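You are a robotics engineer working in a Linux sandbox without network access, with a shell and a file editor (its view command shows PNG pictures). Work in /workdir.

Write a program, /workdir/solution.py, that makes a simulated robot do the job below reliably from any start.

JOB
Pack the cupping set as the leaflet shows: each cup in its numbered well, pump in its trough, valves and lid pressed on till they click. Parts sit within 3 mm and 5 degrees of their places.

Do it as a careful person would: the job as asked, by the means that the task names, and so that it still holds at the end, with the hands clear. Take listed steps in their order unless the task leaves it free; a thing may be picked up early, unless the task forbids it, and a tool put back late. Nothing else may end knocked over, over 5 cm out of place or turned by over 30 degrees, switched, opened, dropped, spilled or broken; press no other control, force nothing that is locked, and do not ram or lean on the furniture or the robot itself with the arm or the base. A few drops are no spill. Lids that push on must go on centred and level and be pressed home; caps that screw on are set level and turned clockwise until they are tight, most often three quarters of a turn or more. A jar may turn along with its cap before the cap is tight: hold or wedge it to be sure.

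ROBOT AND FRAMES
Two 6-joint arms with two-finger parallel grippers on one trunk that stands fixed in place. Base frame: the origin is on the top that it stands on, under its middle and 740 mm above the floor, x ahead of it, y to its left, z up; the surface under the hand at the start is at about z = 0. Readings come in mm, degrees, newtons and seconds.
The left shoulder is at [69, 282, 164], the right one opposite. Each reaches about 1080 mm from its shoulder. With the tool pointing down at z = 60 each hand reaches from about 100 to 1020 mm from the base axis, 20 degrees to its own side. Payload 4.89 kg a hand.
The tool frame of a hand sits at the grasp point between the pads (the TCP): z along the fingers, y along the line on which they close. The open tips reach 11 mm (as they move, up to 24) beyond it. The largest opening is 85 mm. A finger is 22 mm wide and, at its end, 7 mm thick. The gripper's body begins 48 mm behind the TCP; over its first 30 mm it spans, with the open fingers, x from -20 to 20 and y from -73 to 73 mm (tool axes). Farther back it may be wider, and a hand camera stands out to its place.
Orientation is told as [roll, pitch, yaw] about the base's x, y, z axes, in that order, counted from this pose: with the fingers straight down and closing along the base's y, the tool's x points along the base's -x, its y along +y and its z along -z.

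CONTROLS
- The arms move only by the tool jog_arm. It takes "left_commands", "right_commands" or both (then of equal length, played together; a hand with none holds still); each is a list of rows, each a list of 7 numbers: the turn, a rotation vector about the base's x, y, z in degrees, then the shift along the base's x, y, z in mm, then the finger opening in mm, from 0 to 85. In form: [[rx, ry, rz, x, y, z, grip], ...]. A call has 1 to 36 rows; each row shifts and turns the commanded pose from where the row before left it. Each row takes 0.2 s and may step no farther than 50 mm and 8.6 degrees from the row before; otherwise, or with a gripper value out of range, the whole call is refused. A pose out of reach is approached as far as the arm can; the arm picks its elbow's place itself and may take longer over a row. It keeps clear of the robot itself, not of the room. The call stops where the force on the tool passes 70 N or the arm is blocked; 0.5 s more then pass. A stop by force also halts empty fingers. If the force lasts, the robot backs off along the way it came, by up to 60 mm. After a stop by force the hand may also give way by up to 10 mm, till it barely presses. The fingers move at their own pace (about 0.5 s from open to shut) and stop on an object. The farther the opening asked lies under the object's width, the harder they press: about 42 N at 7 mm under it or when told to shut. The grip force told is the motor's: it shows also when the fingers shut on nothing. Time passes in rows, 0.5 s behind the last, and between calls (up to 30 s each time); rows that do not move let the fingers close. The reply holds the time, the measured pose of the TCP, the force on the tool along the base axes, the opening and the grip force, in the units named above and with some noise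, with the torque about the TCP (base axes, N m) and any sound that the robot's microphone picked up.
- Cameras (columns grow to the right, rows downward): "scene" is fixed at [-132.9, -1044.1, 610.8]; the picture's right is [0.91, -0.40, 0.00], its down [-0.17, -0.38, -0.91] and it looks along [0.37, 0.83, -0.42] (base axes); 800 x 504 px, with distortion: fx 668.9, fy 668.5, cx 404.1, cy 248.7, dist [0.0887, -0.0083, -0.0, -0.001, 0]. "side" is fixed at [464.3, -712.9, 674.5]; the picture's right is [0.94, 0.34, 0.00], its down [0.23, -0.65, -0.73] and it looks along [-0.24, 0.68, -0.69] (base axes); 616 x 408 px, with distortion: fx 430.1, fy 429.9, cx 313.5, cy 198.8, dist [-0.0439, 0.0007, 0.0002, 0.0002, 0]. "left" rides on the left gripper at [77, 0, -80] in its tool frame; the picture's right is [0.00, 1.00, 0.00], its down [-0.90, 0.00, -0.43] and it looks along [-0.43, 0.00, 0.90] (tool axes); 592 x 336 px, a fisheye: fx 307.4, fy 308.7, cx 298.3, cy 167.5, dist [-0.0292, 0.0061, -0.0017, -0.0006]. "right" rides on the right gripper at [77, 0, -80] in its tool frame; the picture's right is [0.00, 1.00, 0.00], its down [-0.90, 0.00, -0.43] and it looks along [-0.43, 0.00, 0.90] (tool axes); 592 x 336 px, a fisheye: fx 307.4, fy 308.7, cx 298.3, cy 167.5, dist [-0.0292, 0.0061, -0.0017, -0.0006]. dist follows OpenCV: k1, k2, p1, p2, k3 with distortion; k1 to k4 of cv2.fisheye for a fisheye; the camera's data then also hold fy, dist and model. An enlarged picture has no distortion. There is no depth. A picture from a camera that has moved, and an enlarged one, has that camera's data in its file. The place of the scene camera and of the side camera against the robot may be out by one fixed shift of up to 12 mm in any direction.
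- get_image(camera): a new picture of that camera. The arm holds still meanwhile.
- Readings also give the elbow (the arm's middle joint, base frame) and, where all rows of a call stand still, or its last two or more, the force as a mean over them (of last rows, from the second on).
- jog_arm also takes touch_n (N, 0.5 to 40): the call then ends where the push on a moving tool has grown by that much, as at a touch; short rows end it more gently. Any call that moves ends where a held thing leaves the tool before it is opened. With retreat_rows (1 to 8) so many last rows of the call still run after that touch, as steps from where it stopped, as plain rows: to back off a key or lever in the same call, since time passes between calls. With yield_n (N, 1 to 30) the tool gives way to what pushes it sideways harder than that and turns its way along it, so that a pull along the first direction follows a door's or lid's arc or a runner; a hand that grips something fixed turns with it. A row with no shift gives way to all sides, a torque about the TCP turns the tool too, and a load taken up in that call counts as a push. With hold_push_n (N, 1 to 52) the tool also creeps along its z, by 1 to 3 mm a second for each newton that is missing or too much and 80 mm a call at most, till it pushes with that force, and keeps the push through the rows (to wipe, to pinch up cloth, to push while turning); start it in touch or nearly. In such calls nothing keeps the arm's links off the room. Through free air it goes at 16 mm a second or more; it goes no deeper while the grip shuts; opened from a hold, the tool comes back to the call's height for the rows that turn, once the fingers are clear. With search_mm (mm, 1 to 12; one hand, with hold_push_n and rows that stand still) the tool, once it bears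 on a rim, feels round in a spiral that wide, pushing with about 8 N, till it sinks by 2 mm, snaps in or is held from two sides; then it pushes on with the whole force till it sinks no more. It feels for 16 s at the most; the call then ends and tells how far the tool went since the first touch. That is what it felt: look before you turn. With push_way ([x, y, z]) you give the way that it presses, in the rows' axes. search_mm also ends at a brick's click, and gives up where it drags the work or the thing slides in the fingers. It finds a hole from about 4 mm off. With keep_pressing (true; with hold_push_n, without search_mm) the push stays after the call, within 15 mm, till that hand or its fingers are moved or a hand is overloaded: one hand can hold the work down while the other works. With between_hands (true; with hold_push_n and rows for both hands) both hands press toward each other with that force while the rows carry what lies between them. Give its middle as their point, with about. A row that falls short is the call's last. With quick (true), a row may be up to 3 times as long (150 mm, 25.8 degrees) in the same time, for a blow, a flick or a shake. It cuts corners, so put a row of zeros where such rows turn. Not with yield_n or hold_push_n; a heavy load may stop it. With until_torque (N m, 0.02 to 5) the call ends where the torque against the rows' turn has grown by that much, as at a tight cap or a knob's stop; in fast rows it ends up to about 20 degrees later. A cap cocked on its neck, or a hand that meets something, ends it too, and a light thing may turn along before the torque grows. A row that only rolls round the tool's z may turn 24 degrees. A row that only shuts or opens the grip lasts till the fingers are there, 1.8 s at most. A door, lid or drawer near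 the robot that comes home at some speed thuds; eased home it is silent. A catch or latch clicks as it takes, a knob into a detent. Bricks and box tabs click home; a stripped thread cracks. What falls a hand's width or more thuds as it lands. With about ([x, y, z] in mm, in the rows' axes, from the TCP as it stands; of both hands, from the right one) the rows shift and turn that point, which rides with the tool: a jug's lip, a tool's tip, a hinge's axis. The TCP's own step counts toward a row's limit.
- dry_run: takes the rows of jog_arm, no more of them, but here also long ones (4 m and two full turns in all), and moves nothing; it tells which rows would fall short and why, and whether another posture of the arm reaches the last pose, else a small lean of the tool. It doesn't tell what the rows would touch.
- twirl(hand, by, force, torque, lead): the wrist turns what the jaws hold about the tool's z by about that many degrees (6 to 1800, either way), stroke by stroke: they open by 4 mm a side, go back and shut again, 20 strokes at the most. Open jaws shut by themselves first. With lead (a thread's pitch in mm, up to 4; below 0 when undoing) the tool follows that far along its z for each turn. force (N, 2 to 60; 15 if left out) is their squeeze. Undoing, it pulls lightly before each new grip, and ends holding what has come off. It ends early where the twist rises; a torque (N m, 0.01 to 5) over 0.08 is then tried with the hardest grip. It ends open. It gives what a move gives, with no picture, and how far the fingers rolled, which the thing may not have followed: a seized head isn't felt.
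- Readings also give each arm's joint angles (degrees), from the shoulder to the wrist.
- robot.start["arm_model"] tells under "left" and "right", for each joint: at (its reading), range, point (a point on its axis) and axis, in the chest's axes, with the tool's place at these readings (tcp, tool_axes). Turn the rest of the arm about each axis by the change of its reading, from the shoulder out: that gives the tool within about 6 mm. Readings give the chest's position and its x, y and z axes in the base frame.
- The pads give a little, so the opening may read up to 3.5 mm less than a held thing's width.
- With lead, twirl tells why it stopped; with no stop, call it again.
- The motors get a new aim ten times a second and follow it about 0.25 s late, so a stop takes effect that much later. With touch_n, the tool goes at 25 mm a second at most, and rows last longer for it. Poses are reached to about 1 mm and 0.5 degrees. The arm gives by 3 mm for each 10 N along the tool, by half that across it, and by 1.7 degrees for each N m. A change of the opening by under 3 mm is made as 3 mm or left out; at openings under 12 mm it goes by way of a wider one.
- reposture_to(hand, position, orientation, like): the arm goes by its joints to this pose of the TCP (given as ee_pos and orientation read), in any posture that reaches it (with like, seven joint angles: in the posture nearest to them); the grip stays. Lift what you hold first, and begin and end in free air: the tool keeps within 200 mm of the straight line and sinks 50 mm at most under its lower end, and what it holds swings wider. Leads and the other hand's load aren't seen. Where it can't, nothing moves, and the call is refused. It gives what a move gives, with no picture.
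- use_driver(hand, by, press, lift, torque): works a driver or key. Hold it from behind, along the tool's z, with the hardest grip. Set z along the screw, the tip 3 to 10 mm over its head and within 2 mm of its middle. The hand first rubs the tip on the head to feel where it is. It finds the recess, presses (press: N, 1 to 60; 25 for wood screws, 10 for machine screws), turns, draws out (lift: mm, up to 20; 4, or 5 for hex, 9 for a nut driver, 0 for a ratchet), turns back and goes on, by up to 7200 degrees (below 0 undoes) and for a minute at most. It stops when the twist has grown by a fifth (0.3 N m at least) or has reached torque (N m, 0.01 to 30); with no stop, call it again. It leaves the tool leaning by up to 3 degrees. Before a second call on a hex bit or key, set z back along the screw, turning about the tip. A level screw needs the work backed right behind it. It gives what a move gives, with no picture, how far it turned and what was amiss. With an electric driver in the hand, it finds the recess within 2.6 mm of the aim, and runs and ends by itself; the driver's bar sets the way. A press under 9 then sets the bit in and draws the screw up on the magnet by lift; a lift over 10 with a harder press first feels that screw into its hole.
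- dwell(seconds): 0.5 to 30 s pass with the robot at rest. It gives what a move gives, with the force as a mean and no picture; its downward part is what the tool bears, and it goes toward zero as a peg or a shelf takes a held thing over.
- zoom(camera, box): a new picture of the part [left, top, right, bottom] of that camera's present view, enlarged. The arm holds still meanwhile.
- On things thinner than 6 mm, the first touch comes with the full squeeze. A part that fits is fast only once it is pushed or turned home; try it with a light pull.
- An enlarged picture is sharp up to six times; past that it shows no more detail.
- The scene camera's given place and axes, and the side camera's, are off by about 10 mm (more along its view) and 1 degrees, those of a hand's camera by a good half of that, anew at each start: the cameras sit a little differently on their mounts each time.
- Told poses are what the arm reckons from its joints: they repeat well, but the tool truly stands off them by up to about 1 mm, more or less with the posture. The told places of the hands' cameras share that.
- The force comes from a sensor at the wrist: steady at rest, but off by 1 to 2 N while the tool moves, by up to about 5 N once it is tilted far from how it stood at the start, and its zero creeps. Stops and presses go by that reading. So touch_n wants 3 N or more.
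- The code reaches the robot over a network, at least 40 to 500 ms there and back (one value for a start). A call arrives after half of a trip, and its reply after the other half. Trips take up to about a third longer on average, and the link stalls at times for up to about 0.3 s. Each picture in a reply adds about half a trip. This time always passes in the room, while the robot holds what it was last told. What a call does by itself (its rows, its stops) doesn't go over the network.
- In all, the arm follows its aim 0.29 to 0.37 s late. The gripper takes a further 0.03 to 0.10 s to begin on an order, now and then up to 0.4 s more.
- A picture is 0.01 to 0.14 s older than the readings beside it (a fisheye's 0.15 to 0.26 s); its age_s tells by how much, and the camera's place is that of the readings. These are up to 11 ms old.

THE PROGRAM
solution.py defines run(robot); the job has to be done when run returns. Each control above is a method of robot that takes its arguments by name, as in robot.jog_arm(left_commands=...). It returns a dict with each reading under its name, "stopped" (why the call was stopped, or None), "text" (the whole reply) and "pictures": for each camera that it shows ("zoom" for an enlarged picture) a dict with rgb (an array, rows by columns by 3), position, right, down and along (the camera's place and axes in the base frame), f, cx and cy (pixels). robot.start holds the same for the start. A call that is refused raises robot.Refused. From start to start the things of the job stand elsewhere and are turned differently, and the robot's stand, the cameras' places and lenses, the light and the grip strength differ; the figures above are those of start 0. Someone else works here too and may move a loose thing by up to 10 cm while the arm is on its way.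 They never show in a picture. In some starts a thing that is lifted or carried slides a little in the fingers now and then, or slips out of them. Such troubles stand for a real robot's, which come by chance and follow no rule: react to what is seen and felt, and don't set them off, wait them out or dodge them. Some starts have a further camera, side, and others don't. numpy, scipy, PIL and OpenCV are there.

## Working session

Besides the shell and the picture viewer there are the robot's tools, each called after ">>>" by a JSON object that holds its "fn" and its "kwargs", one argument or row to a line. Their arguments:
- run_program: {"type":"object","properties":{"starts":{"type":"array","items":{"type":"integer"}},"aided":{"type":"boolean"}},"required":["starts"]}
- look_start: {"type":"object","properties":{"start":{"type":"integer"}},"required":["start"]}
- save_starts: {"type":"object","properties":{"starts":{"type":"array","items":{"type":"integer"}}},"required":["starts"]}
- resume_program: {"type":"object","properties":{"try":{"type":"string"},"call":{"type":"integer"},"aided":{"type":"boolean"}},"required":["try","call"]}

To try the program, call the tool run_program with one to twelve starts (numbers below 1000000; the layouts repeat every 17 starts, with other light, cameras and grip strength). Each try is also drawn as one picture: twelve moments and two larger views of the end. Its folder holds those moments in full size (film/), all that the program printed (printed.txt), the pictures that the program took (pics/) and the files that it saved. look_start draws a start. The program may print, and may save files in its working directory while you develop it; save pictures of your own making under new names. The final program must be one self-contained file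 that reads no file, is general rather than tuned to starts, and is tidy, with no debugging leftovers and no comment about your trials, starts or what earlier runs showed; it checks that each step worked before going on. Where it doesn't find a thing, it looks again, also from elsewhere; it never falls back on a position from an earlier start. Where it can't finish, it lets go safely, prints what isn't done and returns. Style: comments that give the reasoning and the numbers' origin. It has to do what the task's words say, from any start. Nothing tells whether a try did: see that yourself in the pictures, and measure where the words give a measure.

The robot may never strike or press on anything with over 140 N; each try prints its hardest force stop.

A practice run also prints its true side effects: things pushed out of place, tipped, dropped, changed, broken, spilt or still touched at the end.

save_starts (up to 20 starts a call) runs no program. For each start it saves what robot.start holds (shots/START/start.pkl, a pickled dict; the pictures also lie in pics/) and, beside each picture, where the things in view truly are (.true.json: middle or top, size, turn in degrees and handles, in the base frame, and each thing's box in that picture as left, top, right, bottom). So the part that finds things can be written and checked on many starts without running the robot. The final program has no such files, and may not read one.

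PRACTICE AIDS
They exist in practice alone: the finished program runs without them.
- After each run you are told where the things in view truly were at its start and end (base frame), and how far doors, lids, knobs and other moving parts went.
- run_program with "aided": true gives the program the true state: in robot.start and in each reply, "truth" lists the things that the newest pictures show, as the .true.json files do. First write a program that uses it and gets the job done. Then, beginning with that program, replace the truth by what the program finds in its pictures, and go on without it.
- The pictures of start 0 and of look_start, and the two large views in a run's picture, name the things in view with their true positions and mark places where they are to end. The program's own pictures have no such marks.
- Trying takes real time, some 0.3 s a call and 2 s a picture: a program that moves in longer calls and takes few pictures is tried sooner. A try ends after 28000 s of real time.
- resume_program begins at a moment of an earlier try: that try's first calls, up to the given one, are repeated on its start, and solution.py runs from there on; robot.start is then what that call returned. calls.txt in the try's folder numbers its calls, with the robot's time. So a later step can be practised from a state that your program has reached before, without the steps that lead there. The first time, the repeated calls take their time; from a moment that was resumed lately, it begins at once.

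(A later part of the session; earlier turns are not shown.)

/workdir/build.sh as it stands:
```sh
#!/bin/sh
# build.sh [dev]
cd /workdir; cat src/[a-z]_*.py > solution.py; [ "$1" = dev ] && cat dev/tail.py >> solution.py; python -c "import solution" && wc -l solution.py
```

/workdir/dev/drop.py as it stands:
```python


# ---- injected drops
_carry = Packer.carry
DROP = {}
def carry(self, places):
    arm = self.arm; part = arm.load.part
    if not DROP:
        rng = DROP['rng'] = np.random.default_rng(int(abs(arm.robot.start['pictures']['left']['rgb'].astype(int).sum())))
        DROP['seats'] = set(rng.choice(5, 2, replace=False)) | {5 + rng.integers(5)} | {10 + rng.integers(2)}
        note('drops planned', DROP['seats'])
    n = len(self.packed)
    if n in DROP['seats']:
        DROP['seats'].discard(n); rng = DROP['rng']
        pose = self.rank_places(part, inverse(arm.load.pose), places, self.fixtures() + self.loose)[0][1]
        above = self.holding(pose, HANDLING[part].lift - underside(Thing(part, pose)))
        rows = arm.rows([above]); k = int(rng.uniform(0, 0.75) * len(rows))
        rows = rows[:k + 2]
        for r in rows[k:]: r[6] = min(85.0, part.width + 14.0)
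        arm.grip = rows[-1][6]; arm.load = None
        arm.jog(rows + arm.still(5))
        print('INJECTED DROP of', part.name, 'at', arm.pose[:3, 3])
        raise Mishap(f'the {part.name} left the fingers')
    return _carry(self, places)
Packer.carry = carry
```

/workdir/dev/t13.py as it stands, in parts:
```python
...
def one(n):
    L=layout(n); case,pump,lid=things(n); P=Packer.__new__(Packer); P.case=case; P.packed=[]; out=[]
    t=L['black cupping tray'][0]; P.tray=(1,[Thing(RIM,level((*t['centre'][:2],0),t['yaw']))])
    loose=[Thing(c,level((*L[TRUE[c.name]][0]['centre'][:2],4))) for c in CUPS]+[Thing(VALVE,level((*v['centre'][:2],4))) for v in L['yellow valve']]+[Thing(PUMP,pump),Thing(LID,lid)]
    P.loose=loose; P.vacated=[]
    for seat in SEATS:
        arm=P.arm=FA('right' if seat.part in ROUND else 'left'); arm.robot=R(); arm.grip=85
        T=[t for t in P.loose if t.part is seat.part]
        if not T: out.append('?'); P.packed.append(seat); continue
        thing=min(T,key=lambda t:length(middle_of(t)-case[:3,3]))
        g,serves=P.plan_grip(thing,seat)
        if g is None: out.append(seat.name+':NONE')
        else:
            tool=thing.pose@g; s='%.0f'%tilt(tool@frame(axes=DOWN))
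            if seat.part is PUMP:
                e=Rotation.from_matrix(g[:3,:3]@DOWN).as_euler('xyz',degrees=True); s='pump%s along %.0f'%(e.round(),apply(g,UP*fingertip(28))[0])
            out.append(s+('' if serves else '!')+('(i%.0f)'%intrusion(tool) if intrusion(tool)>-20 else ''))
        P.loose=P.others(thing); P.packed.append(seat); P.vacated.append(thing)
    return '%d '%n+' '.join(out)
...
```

```bash
cd /workdir; sed -i "s/    t=L\['black cupping tray'\]\[0\]; P.tray=.*/    P.tray=(1,[Thing(RIM,level((*t['centre'][:2],0),t['yaw'])) for t in L.get('black cupping tray',[])[:1]])/; s/Pool(4)/Pool(2)/; s/L\[TRUE\[c.name\]\]\[0\]\['centre'\]\[:2\],4))) for c in CUPS\]/L[TRUE[c.name]][0]['centre'][:2],4))) for c in CUPS if TRUE[c.name] in L]/; s/L\['yellow valve'\]/L.get('yellow valve',[])/" dev/t13.py; time OMP_NUM_THREADS=1 OPENBLAS_NUM_THREADS=1 python dev/t13.py
```

```text
0 0 0 10 0 0 0 0 10 20 30 pump[  0. -33.   0.] along -1 0
1 0 0 0 0 0 0 0 10 20 20 pump[ 0. 48.  0.] along -7 0
2 0 0 0 0 0 0 0 0 0 10 pump[ 0. 40.  0.] along -6 0
3 0 0 0 0 0 0 0 0 0 0 pump[  0.  12. 180.] along -6 0
4 0 0 0 0 0 0 0 10 20 30 pump[  0.  12. 180.] along -6 0
5 0 0 0 0 0 0 0 10 20 30 pump[ 0. 25.  0.] along -2 0
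6 0 0 0 0 0 0 10 10 20 30 pump[  0. -33.   0.] along -1 0
7 0 0 0 0 0 0 10 20 20 30 pump[  0.  40. 180.] along -0 0
8 0 0 10 0 0 0 10 20 30 30 pump[  0.  25. 180.] along -4 0
9 0 0 0 0 0 0 0 10 20 30 pump[ 0. 25.  0.] along -10 0
10 0 0 0 0 0 10 20 20 20 20 pump[0. 0. 0.] along -7 0
11 0 0 10 0 0 0 10 20 30 30 pump[ 0. 33.  0.] along -13 0
12 0 0 10 0 0 20 30 30 30 30 pump[ 0. 25.  0.] along -10 0
13 0 0 10 0 0 0 10 10 20 30 pump[ 0. 40.  0.] along -14 0
14 0 0 0 0 0 10 20 20 20 20 pump[  0. -12. 180.] along -8 0
15 0 0 0 0 0 10 10 20 30 30 pump[  0.   0. 180.] along 1 0
16 0 0 10 0 0 10 20 20 30 30 pump[ 0. 25.  0.] along -2 0
real	2m18.768s
user	4m19.017s
sys	0m0.117s
```

```bash
cd /workdir; ./build.sh dev; cat dev/drop.py >> solution.py; python -c "import solution"; cat > dev/ev.sh <<'EOF'
#!/bin/sh
# ev.sh RUN_START from to
grep -v "^ *[0-9.]* dry" /workdir/runs/$1/events.txt | cut -c1-${W:-150} | grep -v "${X:-see_case\|sits F\|overlook\|settle\|see_nipple}" | awk -v a=$2 -v b=$3 '$1>=a && $1<=b'
EOF
chmod +x dev/ev.sh
```

```text
1721 solution.py
```

>>> {"fn": "run_program", "kwargs": {
  "starts": [31,18,5,12,7,3],
  "aided": true
}}

```text
start 31: the program ran to its end; ended at 3174 s after 807 calls; force stops 0; side effects: none; picture: runs/030_start31/film.png
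truly, at the start (base frame, mm): cupping case middle [247.0, -58.0, 17.0], turned 96.0 degrees; largest suction cup middle [442.0, -446.0, 36.0], turned -86.0 degrees; large suction cup middle [431.0, -286.0, 36.0], turned -86.0 degrees; middle suction cup middle [355.0, -417.0, 36.0], turned -86.0 degrees; small suction cup middle [442.0, -366.0, 36.0], turned -86.0 degrees; smallest suction cup middle [353.0, -316.0, 36.0], turned -86.0 degrees; hand suction pump middle [270.0, 249.0, 18.0], turned -90.0 degrees; yellow valve middle [251.0, -286.0, 15.0], turned 94.0 degrees; yellow valve middle [254.0, -332.0, 15.0], turned 94.0 degrees; yellow valve middle [257.0, -378.0, 15.0], turned 94.0 degrees; yellow valve middle [260.0, -424.0, 15.0], turned 94.0 degrees; yellow valve middle [263.0, -470.0, 15.0], turned 94.0 degrees; cupping case lid middle [410.0, 245.0, 62.0], turned -90.0 degrees; cupping set leaflet middle [630.0, -40.0, 133.0], turned -90.0 degrees; black pump tray middle [355.0, 245.0, 7.0], turned -90.0 degrees; black cupping tray middle [342.0, -372.0, 6.0], turned -86.0 degrees
truly, at the end (base frame, mm): cupping case middle [247.0, -58.0, 17.0], turned 96.0 degrees; largest suction cup middle [220.0, -150.0, 38.0], turned -83.0 degrees; large suction cup middle [397.0, -254.0, 41.0], turned -83.0 degrees; middle suction cup middle [208.0, -18.0, 38.0], turned 10.0 degrees; small suction cup middle [202.0, 37.0, 38.0], turned -156.0 degrees; smallest suction cup middle [273.0, 46.0, 38.0], turned -88.0 degrees; hand suction pump middle [270.0, 249.0, 18.0], turned -90.0 degrees; yellow valve middle [251.0, -286.0, 15.0], turned 94.0 degrees; yellow valve middle [254.0, -332.0, 15.0], turned 94.0 degrees; yellow valve middle [257.0, -378.0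, 15.0], turned 94.0 degrees; yellow valve middle [260.0, -424.0, 15.0], turned 94.0 degrees; yellow valve middle [263.0, -470.0, 15.0], turned 94.0 degrees; cupping case lid middle [410.0, 245.0, 62.0], turned -90.0 degrees
179 INJECTED DROP of cup 2 at [ 338.6 -198.9  163.1]
179 Setback: the cup 2 left the fingers.
700 Setback: the right hand cannot get hold of the cup 2.
847 INJECTED DROP of cup 5 at [ 335.7 -235.8  165.4]
847 Setback: the cup 5 left the fingers.
1085 Setback: the right hand cannot get hold of the cup 2.
1650 Setback: the left hand cannot get hold of the cup 2.
1826 Setback: the cup 2 is no longer under the fingers.
2115 Setback: the cup 2 is no longer under the fingers.
2548 Setback: the right hand cannot get hold of the cup 2.
2568 Setback: stopped in row 21 (right hand): the arm was blocked (arm near the robot's body); the commanded pose is now the measured one.
3148 Setback: the left hand cannot get hold of the cup 2.
3148 Not finished: the cup 2 failed again and again. Still to pack: cup 2, valve 1, valve 2, valve 3, valve 4, valve 5, pump, lid.

start 18: the program ran to its end; ended at 926 s after 465 calls; force stops 0; side effects: none; picture: runs/030_start18/film.png
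truly, at the start (base frame, mm): cupping case middle [258.0, 98.0, 17.0], turned -30.0 degrees; largest suction cup middle [380.0, -323.0, 36.0], turned -103.0 degrees; large suction cup middle [416.0, -168.0, 36.0], turned -103.0 degrees; middle suction cup middle [305.0, -270.0, 36.0], turned -103.0 degrees; small suction cup middle [403.0, -247.0, 36.0], turned -103.0 degrees; smallest suction cup middle [333.0, -174.0, 36.0], turned -103.0 degrees; hand suction pump middle [184.0, 371.0, 14.0], turned -87.0 degrees; yellow valve middle [244.0, -115.0, 15.0], turned 77.0 degrees; yellow valve middle [233.0, -160.0, 15.0], turned 77.0 degrees; yellow valve middle [223.0, -204.0, 15.0], turned 77.0 degrees; yellow valve middle [212.0, -249.0, 15.0], turned 77.0 degrees; yellow valve middle [202.0, -294.0, 15.0], turned 77.0 degrees; cupping case lid middle [421.0, 398.0, 62.0], turned -91.0 degrees; black pump tray middle [366.0, 399.0, 7.0], turned -91.0 degrees; cupping set leaflet middle [634.0, 98.0, 133.0], turned -90.0 degrees; black cupping tray middle [306.0, -224.0, 6.0], turned -103.0 degrees
truly, at the end (base frame, mm): cupping case middle [258.0, 98.0, 17.0], turned -30.0 degrees; largest suction cup middle [201.0, 172.0, 38.0], turned -102.0 degrees; large suction cup middle [260.0, 139.0, 38.0], turned -88.0 degrees; middle suction cup middle [314.0, 106.0, 38.0], turned -88.0 degrees; small suction cup middle [362.0, 79.0, 38.0], turned -58.0 degrees; smallest suction cup middle [326.0, 17.0, 38.0], turned -76.0 degrees; hand suction pump middle [184.0, 371.0, 14.0], turned -87.0 degrees; yellow valve middle [201.0, 172.0, 73.0], turned 76.0 degrees; yellow valve middle [260.0, 139.0, 73.0], turned 77.0 degrees; yellow valve middle [314.0, 106.0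, 73.0], turned 75.0 degrees; yellow valve middle [362.0, 79.0, 73.0], turned 77.0 degrees; yellow valve middle [318.0, -184.0, 11.0], turned 13.0 degrees; cupping case lid middle [421.0, 398.0, 62.0], turned -91.0 degrees; black cupping tray middle [306.0, -224.0, 6.0], turned -103.0 degrees; yellow t-shirt middle [293.0, -521.0, 32.0], its own corners (two of the hem, then the upper outer ends) [[214.0, -525.0, 1.0], [286.0, -517.0, 1.0], [342.0, -619.0, 1.0], [238.0, -444.0, 1.0]], the middle of its top edge [377.0, -544.0, 5.0], 20% lying open; cupping set leaflet middle [634.0, 98.0, 133.0], turned -90.0 degrees
178 INJECTED DROP of cup 2 at [279.3  99.4 162.9]
178 Setback: the cup 2 left the fingers.
509 INJECTED DROP of cup 5 at [329.6 -98.1 165.4]
509 Setback: the cup 5 left the fingers.
867 INJECTED DROP of valve at [312.4 -19.7 148.8]
867 Setback: the valve left the fingers.
926 Traceback (most recent call last):
  File "solution.py", line 1718, in run
    try: _run(Spy(robot))
         ~~~~^^^^^^^^^^^^
  File "solution.py", line 1627, in run
    packer.pack_all()
    ~~~~~~~~~~~~~~~^^
  File "solution.py", line 1091, in pack_all
    waiting = [seat for seat in waiting if not self.attempt(arm, self.pack, seat)]
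                                               ~~~~~~~~~~~~^^^^^^^^^^^^^^^^^^^^^^
  File "solution.py", line 1101, in attempt
    task(*arguments)
    ~~~~^^^^^^^^^^^^
  File "solution.py", line 1611, in pack
    self.pick(seat)
    ~~~~~~~~~^^^^^^
  File "solution.py", line 1437, in pick
    if not (plan := self.plan_pick(seat)):
                    ~~~~~~~~~~~~~~^^^^^^
  File "solution.py", line 1386, in plan_pick
    grip, serves = self.plan_grip(thing, seat)
                   ~~~~~~~~~~~~~~^^^^^^^^^^^^^
  File "solution.py", line 1371, in plan_grip
    places = self.spare_places(part, self.others(thing))
  File "solution.py", line 1336, in spare_places
    places += [(100 + cost, pose)] * (cost < np.inf)
              ~~~~~~~~~~~~~~~~~~~~~^~~~~~~~~~~~~~~~~
TypeError: can't multiply sequence by non-int of type 'numpy.bool'

start 5: the program ran to its end; ended at 230 s after 147 calls; force stops 0; side effects: none; picture: runs/030_start5/film.png
truly, at the start (base frame, mm): cupping case middle [322.0, 28.0, 17.0], turned -8.0 degrees; largest suction cup middle [402.0, -350.0, 36.0], turned -98.0 degrees; large suction cup middle [423.0, -192.0, 36.0], turned -98.0 degrees; middle suction cup middle [322.0, -304.0, 36.0], turned -98.0 degrees; small suction cup middle [417.0, -272.0, 36.0], turned -98.0 degrees; smallest suction cup middle [340.0, -206.0, 36.0], turned -98.0 degrees; hand suction pump middle [271.0, 379.0, 18.0], turned -77.0 degrees; yellow valve middle [246.0, -156.0, 15.0], turned 82.0 degrees; yellow valve middle [240.0, -201.0, 15.0], turned 82.0 degrees; yellow valve middle [234.0, -247.0, 15.0], turned 82.0 degrees; yellow valve middle [228.0, -293.0, 15.0], turned 82.0 degrees; yellow valve middle [222.0, -338.0, 15.0],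 turned 82.0 degrees; cupping case lid middle [481.0, 428.0, 57.0], turned 177.0 degrees; cupping set leaflet middle [635.0, 40.0, 133.0], turned -90.0 degrees; black pump tray middle [363.0, 359.0, 7.0], turned -94.0 degrees; black cupping tray middle [318.0, -258.0, 6.0], turned -98.0 degrees
truly, at the end (base frame, mm): cupping case middle [322.0, 28.0, 17.0], turned -8.0 degrees; largest suction cup middle [240.0, 75.0, 38.0], turned -89.0 degrees; large suction cup middle [308.0, 67.0, 38.0], turned -87.0 degrees; middle suction cup middle [349.0, -221.0, 26.0], turned -92.0 degrees; small suction cup middle [417.0, -272.0, 36.0], turned -98.0 degrees; smallest suction cup middle [359.0, -152.0, 20.0], turned -47.0 degrees; hand suction pump middle [271.0, 379.0, 18.0], turned -77.0 degrees; yellow valve middle [246.0, -156.0, 15.0], turned 82.0 degrees; yellow valve middle [240.0, -201.0, 15.0], turned 82.0 degrees; yellow valve middle [234.0, -247.0, 15.0], turned 82.0 degrees; yellow valve middle [228.0, -293.0, 15.0], turned 82.0 degrees; yellow valve middle [222.0, -338.0, 15.0], turned 82.0 degrees; cupping case lid middle [481.0, 428.0, 57.0], turned 177.0 degrees; black cupping tray middle [318.0, -258.0, 6.0], turned -98.0 degrees; cupping set leaflet middle [635.0, 40.0, 133.0], turned -90.0 degrees; yellow t-shirt middle [293.0, -571.0, 32.0], its own corners (two of the hem, then the upper outer ends) [[214.0, -575.0, 1.0], [286.0, -567.0, 1.0], [342.0, -669.0, 1.0], [238.0, -494.0, 1.0]], the middle of its top edge [377.0, -594.0, 5.0], 20% lying open
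187 INJECTED DROP of cup 3 at [ 343.8 -143.   165.2]
187 Setback: the cup 3 left the fingers.
230 Traceback (most recent call last):
  File "solution.py", line 1718, in run
    try: _run(Spy(robot))
         ~~~~^^^^^^^^^^^^
  File "solution.py", line 1627, in run
    packer.pack_all()
    ~~~~~~~~~~~~~~~^^
  File "solution.py", line 1091, in pack_all
    waiting = [seat for seat in waiting if not self.attempt(arm, self.pack, seat)]
                                               ~~~~~~~~~~~~^^^^^^^^^^^^^^^^^^^^^^
  File "solution.py", line 1101, in attempt
    task(*arguments)
    ~~~~^^^^^^^^^^^^
  File "solution.py", line 1611, in pack
    self.pick(seat)
    ~~~~~~~~~^^^^^^
  File "solution.py", line 1437, in pick
    if not (plan := self.plan_pick(seat)):
                    ~~~~~~~~~~~~~~^^^^^^
  File "solution.py", line 1386, in plan_pick
    grip, serves = self.plan_grip(thing, seat)
                   ~~~~~~~~~~~~~~^^^^^^^^^^^^^
  File "solution.py", line 1371, in plan_grip
    places = self.spare_places(part, self.others(thing))
  File "solution.py", line 1336, in spare_places
    places += [(100 + cost, pose)] * (cost < np.inf)
              ~~~~~~~~~~~~~~~~~~~~~^~~~~~~~~~~~~~~~~
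TypeError: can't multiply sequence by non-int of type 'numpy.bool'

start 12: the program ran to its end; ended at 230 s after 123 calls; force stops 0; side effects: none; picture: runs/030_start12/film.png
truly, at the start (base frame, mm): cupping case middle [346.0, -58.0, 17.0], turned -18.0 degrees; largest suction cup middle [406.0, -463.0, 36.0], turned -90.0 degrees; large suction cup middle [406.0, -303.0, 36.0], turned -90.0 degrees; middle suction cup middle [321.0, -428.0, 36.0], turned -90.0 degrees; small suction cup middle [411.0, -383.0, 36.0], turned -90.0 degrees; smallest suction cup middle [326.0, -328.0, 36.0], turned -90.0 degrees; hand suction pump middle [181.0, 249.0, 14.0], turned -80.0 degrees; yellow valve middle [226.0, -291.0, 15.0], turned 90.0 degrees; yellow valve middle [226.0, -337.0, 15.0], turned 90.0 degrees; yellow valve middle [226.0, -383.0, 15.0], turned 90.0 degrees; yellow valve middle [226.0, -429.0, 15.0], turned 90.0 degrees; yellow valve middle [226.0, -475.0, 15.0], turned 90.0 degrees; cupping case lid middle [506.0, 300.0, 59.0], turned -166.0 degrees; cupping set leaflet middle [630.0, -149.0, 133.0], turned -91.0 degrees; black cupping tray middle [311.0, -383.0, 6.0], turned -90.0 degrees; black pump tray middle [371.0, 238.0, 7.0], turned -89.0 degrees
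truly, at the end (base frame, mm): cupping case middle [346.0, -58.0, 17.0], turned -18.0 degrees; largest suction cup middle [274.0, 4.0, 38.0], turned -93.0 degrees; large suction cup middle [213.0, -212.0, 25.0], turned -88.0 degrees; middle suction cup middle [321.0, -428.0, 36.0], turned -90.0 degrees; small suction cup middle [411.0, -383.0, 36.0], turned -90.0 degrees; smallest suction cup middle [326.0, -328.0, 36.0], turned -90.0 degrees; hand suction pump middle [181.0, 249.0, 14.0], turned -80.0 degrees; yellow valve middle [226.0, -291.0, 15.0], turned 90.0 degrees; yellow valve middle [226.0, -337.0, 15.0], turned 90.0 degrees; yellow valve middle [226.0, -383.0, 15.0], turned 90.0 degrees; yellow valve middle [226.0, -429.0, 15.0], turned 90.0 degrees; yellow valve middle [226.0, -475.0, 15.0], turned 90.0 degrees; cupping case lid middle [506.0, 300.0, 59.0], turned -166.0 degrees; black cupping tray middle [311.0, -383.0, 6.0], turned -90.0 degrees; cupping set leaflet middle [630.0, -149.0, 133.0], turned -91.0 degrees
184 INJECTED DROP of cup 2 at [357.8 -98.9 163.4]
184 Setback: the cup 2 left the fingers.
230 Traceback (most recent call last):
  File "solution.py", line 1718, in run
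    try: _run(Spy(robot))
         ~~~~^^^^^^^^^^^^
  File "solution.py", line 1627, in run
    packer.pack_all()
    ~~~~~~~~~~~~~~~^^
  File "solution.py", line 1091, in pack_all
    waiting = [seat for seat in waiting if not self.attempt(arm, self.pack, seat)]
                                               ~~~~~~~~~~~~^^^^^^^^^^^^^^^^^^^^^^
  File "solution.py", line 1101, in attempt
    task(*arguments)
    ~~~~^^^^^^^^^^^^
  File "solution.py", line 1611, in pack
    self.pick(seat)
    ~~~~~~~~~^^^^^^
  File "solution.py", line 1437, in pick
    if not (plan := self.plan_pick(seat)):
                    ~~~~~~~~~~~~~~^^^^^^
  File "solution.py", line 1386, in plan_pick
    grip, serves = self.plan_grip(thing, seat)
                   ~~~~~~~~~~~~~~^^^^^^^^^^^^^
  File "solution.py", line 1371, in plan_grip
    places = self.spare_places(part, self.others(thing))
  File "solution.py", line 1336, in spare_places
    places += [(100 + cost, pose)] * (cost < np.inf)
              ~~~~~~~~~~~~~~~~~~~~~^~~~~~~~~~~~~~~~~
TypeError: can't multiply sequence by non-int of type 'numpy.bool'

start 7: the program ran to its end; ended at 185 s after 114 calls; force stops 0; side effects: none; picture: runs/030_start7/film.png
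truly, at the start (base frame, mm): cupping case middle [349.0, 21.0, 17.0], turned -18.0 degrees; largest suction cup middle [411.0, -355.0, 36.0], turned -89.0 degrees; large suction cup middle [408.0, -195.0, 36.0], turned -89.0 degrees; middle suction cup middle [325.0, -321.0, 36.0], turned -89.0 degrees; small suction cup middle [415.0, -275.0, 36.0], turned -89.0 degrees; smallest suction cup middle [329.0, -221.0, 36.0], turned -89.0 degrees; hand suction pump middle [255.0, 353.0, 18.0], turned -113.0 degrees; yellow valve middle [228.0, -186.0, 15.0], turned 91.0 degrees; yellow valve middle [229.0, -232.0, 15.0], turned 91.0 degrees; yellow valve middle [230.0, -278.0, 15.0], turned 91.0 degrees; yellow valve middle [230.0, -324.0, 15.0], turned 91.0 degrees; yellow valve middle [231.0, -370.0, 15.0], turned 91.0 degrees; cupping case lid middle [478.0, 378.0, 60.0], turned 169.0 degrees; cupping set leaflet middle [628.0, -35.0, 133.0], turned -89.0 degrees; black cupping tray middle [315.0, -276.0, 6.0], turned -89.0 degrees; black pump tray middle [353.0, 355.0, 7.0], turned -91.0 degrees
truly, at the end (base frame, mm): cupping case middle [349.0, 21.0, 17.0], turned -18.0 degrees; largest suction cup middle [276.0, 83.0, 38.0], turned -93.0 degrees; large suction cup middle [418.0, -14.0, 51.0], turned -45.0 degrees; middle suction cup middle [325.0, -321.0, 36.0], turned -89.0 degrees; small suction cup middle [415.0, -275.0, 36.0], turned -89.0 degrees; smallest suction cup middle [329.0, -221.0, 36.0], turned -89.0 degrees; hand suction pump middle [255.0, 353.0, 18.0], turned -113.0 degrees; yellow valve middle [228.0, -186.0, 15.0], turned 91.0 degrees; yellow valve middle [229.0, -232.0, 15.0], turned 91.0 degrees; yellow valve middle [230.0, -278.0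, 15.0], turned 91.0 degrees; yellow valve middle [230.0, -324.0, 15.0], turned 91.0 degrees; yellow valve middle [231.0, -370.0, 15.0], turned 91.0 degrees; cupping case lid middle [478.0, 378.0, 60.0], turned 169.0 degrees; cupping set leaflet middle [628.0, -35.0, 133.0], turned -89.0 degrees; black cupping tray middle [315.0, -276.0, 6.0], turned -89.0 degrees; black pump tray middle [353.0, 355.0, 7.0], turned -91.0 degrees
144 INJECTED DROP of cup 2 at [352.5  17.3 162.9]
144 Setback: the cup 2 left the fingers.
185 Traceback (most recent call last):
  File "solution.py", line 1718, in run
    try: _run(Spy(robot))
         ~~~~^^^^^^^^^^^^
  File "solution.py", line 1627, in run
    packer.pack_all()
    ~~~~~~~~~~~~~~~^^
  File "solution.py", line 1091, in pack_all
    waiting = [seat for seat in waiting if not self.attempt(arm, self.pack, seat)]
                                               ~~~~~~~~~~~~^^^^^^^^^^^^^^^^^^^^^^
  File "solution.py", line 1101, in attempt
    task(*arguments)
    ~~~~^^^^^^^^^^^^
  File "solution.py", line 1611, in pack
    self.pick(seat)
    ~~~~~~~~~^^^^^^
  File "solution.py", line 1437, in pick
    if not (plan := self.plan_pick(seat)):
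                    ~~~~~~~~~~~~~~^^^^^^
  File "solution.py", line 1386, in plan_pick
    grip, serves = self.plan_grip(thing, seat)
                   ~~~~~~~~~~~~~~^^^^^^^^^^^^^
  File "solution.py", line 1371, in plan_grip
    places = self.spare_places(part, self.others(thing))
  File "solution.py", line 1336, in spare_places
    places += [(100 + cost, pose)] * (cost < np.inf)
              ~~~~~~~~~~~~~~~~~~~~~^~~~~~~~~~~~~~~~~
TypeError: can't multiply sequence by non-int of type 'numpy.bool'

start 3: the program ran to its end; ended at 745 s after 454 calls; force stops 0; side effects: none; picture: runs/030_start3/film.png
truly, at the start (base frame, mm): cupping case middle [333.0, 230.0, 17.0], turned -176.0 degrees; largest suction cup middle [379.0, -177.0, 36.0], turned -93.0 degrees; large suction cup middle [388.0, -17.0, 36.0], turned -93.0 degrees; middle suction cup middle [296.0, -137.0, 36.0], turned -93.0 degrees; small suction cup middle [388.0, -97.0, 36.0], turned -93.0 degrees; smallest suction cup middle [307.0, -37.0, 36.0], turned -93.0 degrees; hand suction pump middle [268.0, 573.0, 18.0], turned -105.0 degrees; yellow valve middle [209.0, 5.0, 15.0], turned 87.0 degrees; yellow valve middle [206.0, -40.0, 15.0], turned 87.0 degrees; yellow valve middle [204.0, -86.0, 15.0], turned 87.0 degrees; yellow valve middle [201.0, -132.0, 15.0], turned 87.0 degrees; yellow valve middle [198.0, -178.0, 15.0], turned 87.0 degrees; cupping case lid middle [441.0, 529.0, 59.0], turned -88.0 degrees; black pump tray middle [355.0, 545.0, 7.0], turned -90.0 degrees; cupping set leaflet middle [635.0, 240.0, 133.0], turned -90.0 degrees; black cupping tray middle [288.0, -91.0, 6.0], turned -93.0 degrees
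truly, at the end (base frame, mm): cupping case middle [333.0, 230.0, 17.0], turned -176.0 degrees; largest suction cup middle [424.0, 202.0, 38.0], turned -90.0 degrees; large suction cup middle [355.0, 197.0, 38.0], turned -101.0 degrees; middle suction cup middle [292.0, 192.0, 38.0], turned -63.0 degrees; small suction cup middle [238.0, 187.0, 38.0], turned 37.0 degrees; smallest suction cup middle [232.0, 259.0, 38.0], turned -91.0 degrees; hand suction pump middle [268.0, 573.0, 18.0], turned -105.0 degrees; yellow valve middle [424.0, 202.0, 73.0], turned 91.0 degrees; yellow valve middle [355.0, 197.0, 73.0], turned 92.0 degrees; yellow valve middle [229.0, -215.0, 14.0], turned 4.0 degrees; yellow valve middle [292.0, 192.0, 73.0], turned 91.0 degrees; yellow valve middle [238.0, 187.0, 73.0], turned 91.0 degrees; cupping case lid middle [441.0, 529.0, 59.0], turned -88.0 degrees; black cupping tray middle [288.0, -91.0, 6.0], turned -93.0 degrees; yellow t-shirt middle [293.0, -371.0, 32.0], its own corners (two of the hem, then the upper outer ends) [[214.0, -375.0, 1.0], [286.0, -367.0, 1.0], [342.0, -469.0, 1.0], [238.0, -294.0, 1.0]], the middle of its top edge [377.0, -394.0, 5.0], 20% lying open
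184 INJECTED DROP of cup 3 at [294.1 -14.4 165.3]
184 Setback: the cup 3 left the fingers.
280 INJECTED DROP of cup 4 at [256.5 151.3 164.4]
280 Setback: the cup 4 left the fingers.
571 INJECTED DROP of valve at [266.5 111.1 146.8]
571 Setback: the valve left the fingers.
715 Setback: the valve is no longer under the fingers.
744 Traceback (most recent call last):
  File "solution.py", line 1718, in run
    try: _run(Spy(robot))
         ~~~~^^^^^^^^^^^^
  File "solution.py", line 1627, in run
    packer.pack_all()
    ~~~~~~~~~~~~~~~^^
  File "solution.py", line 1091, in pack_all
    waiting = [seat for seat in waiting if not self.attempt(arm, self.pack, seat)]
                                               ~~~~~~~~~~~~^^^^^^^^^^^^^^^^^^^^^^
  File "solution.py", line 1101, in attempt
    task(*arguments)
    ~~~~^^^^^^^^^^^^
  File "solution.py", line 1611, in pack
    self.pick(seat)
    ~~~~~~~~~^^^^^^
  File "solution.py", line 1437, in pick
    if not (plan := self.plan_pick(seat)):
                    ~~~~~~~~~~~~~~^^^^^^
  File "solution.py", line 1386, in plan_pick
    grip, serves = self.plan_grip(thing, seat)
                   ~~~~~~~~~~~~~~^^^^^^^^^^^^^
  File "solution.py", line 1371, in plan_grip
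    places = self.spare_places(part, self.others(thing))
  File "solution.py", line 1336, in spare_places
    places += [(100 + cost, pose)] * (cost < np.inf)
              ~~~~~~~~~~~~~~~~~~~~~^~~~~~~~~~~~~~~~~
TypeError: can't multiply sequence by non-int of type 'numpy.bool'
```

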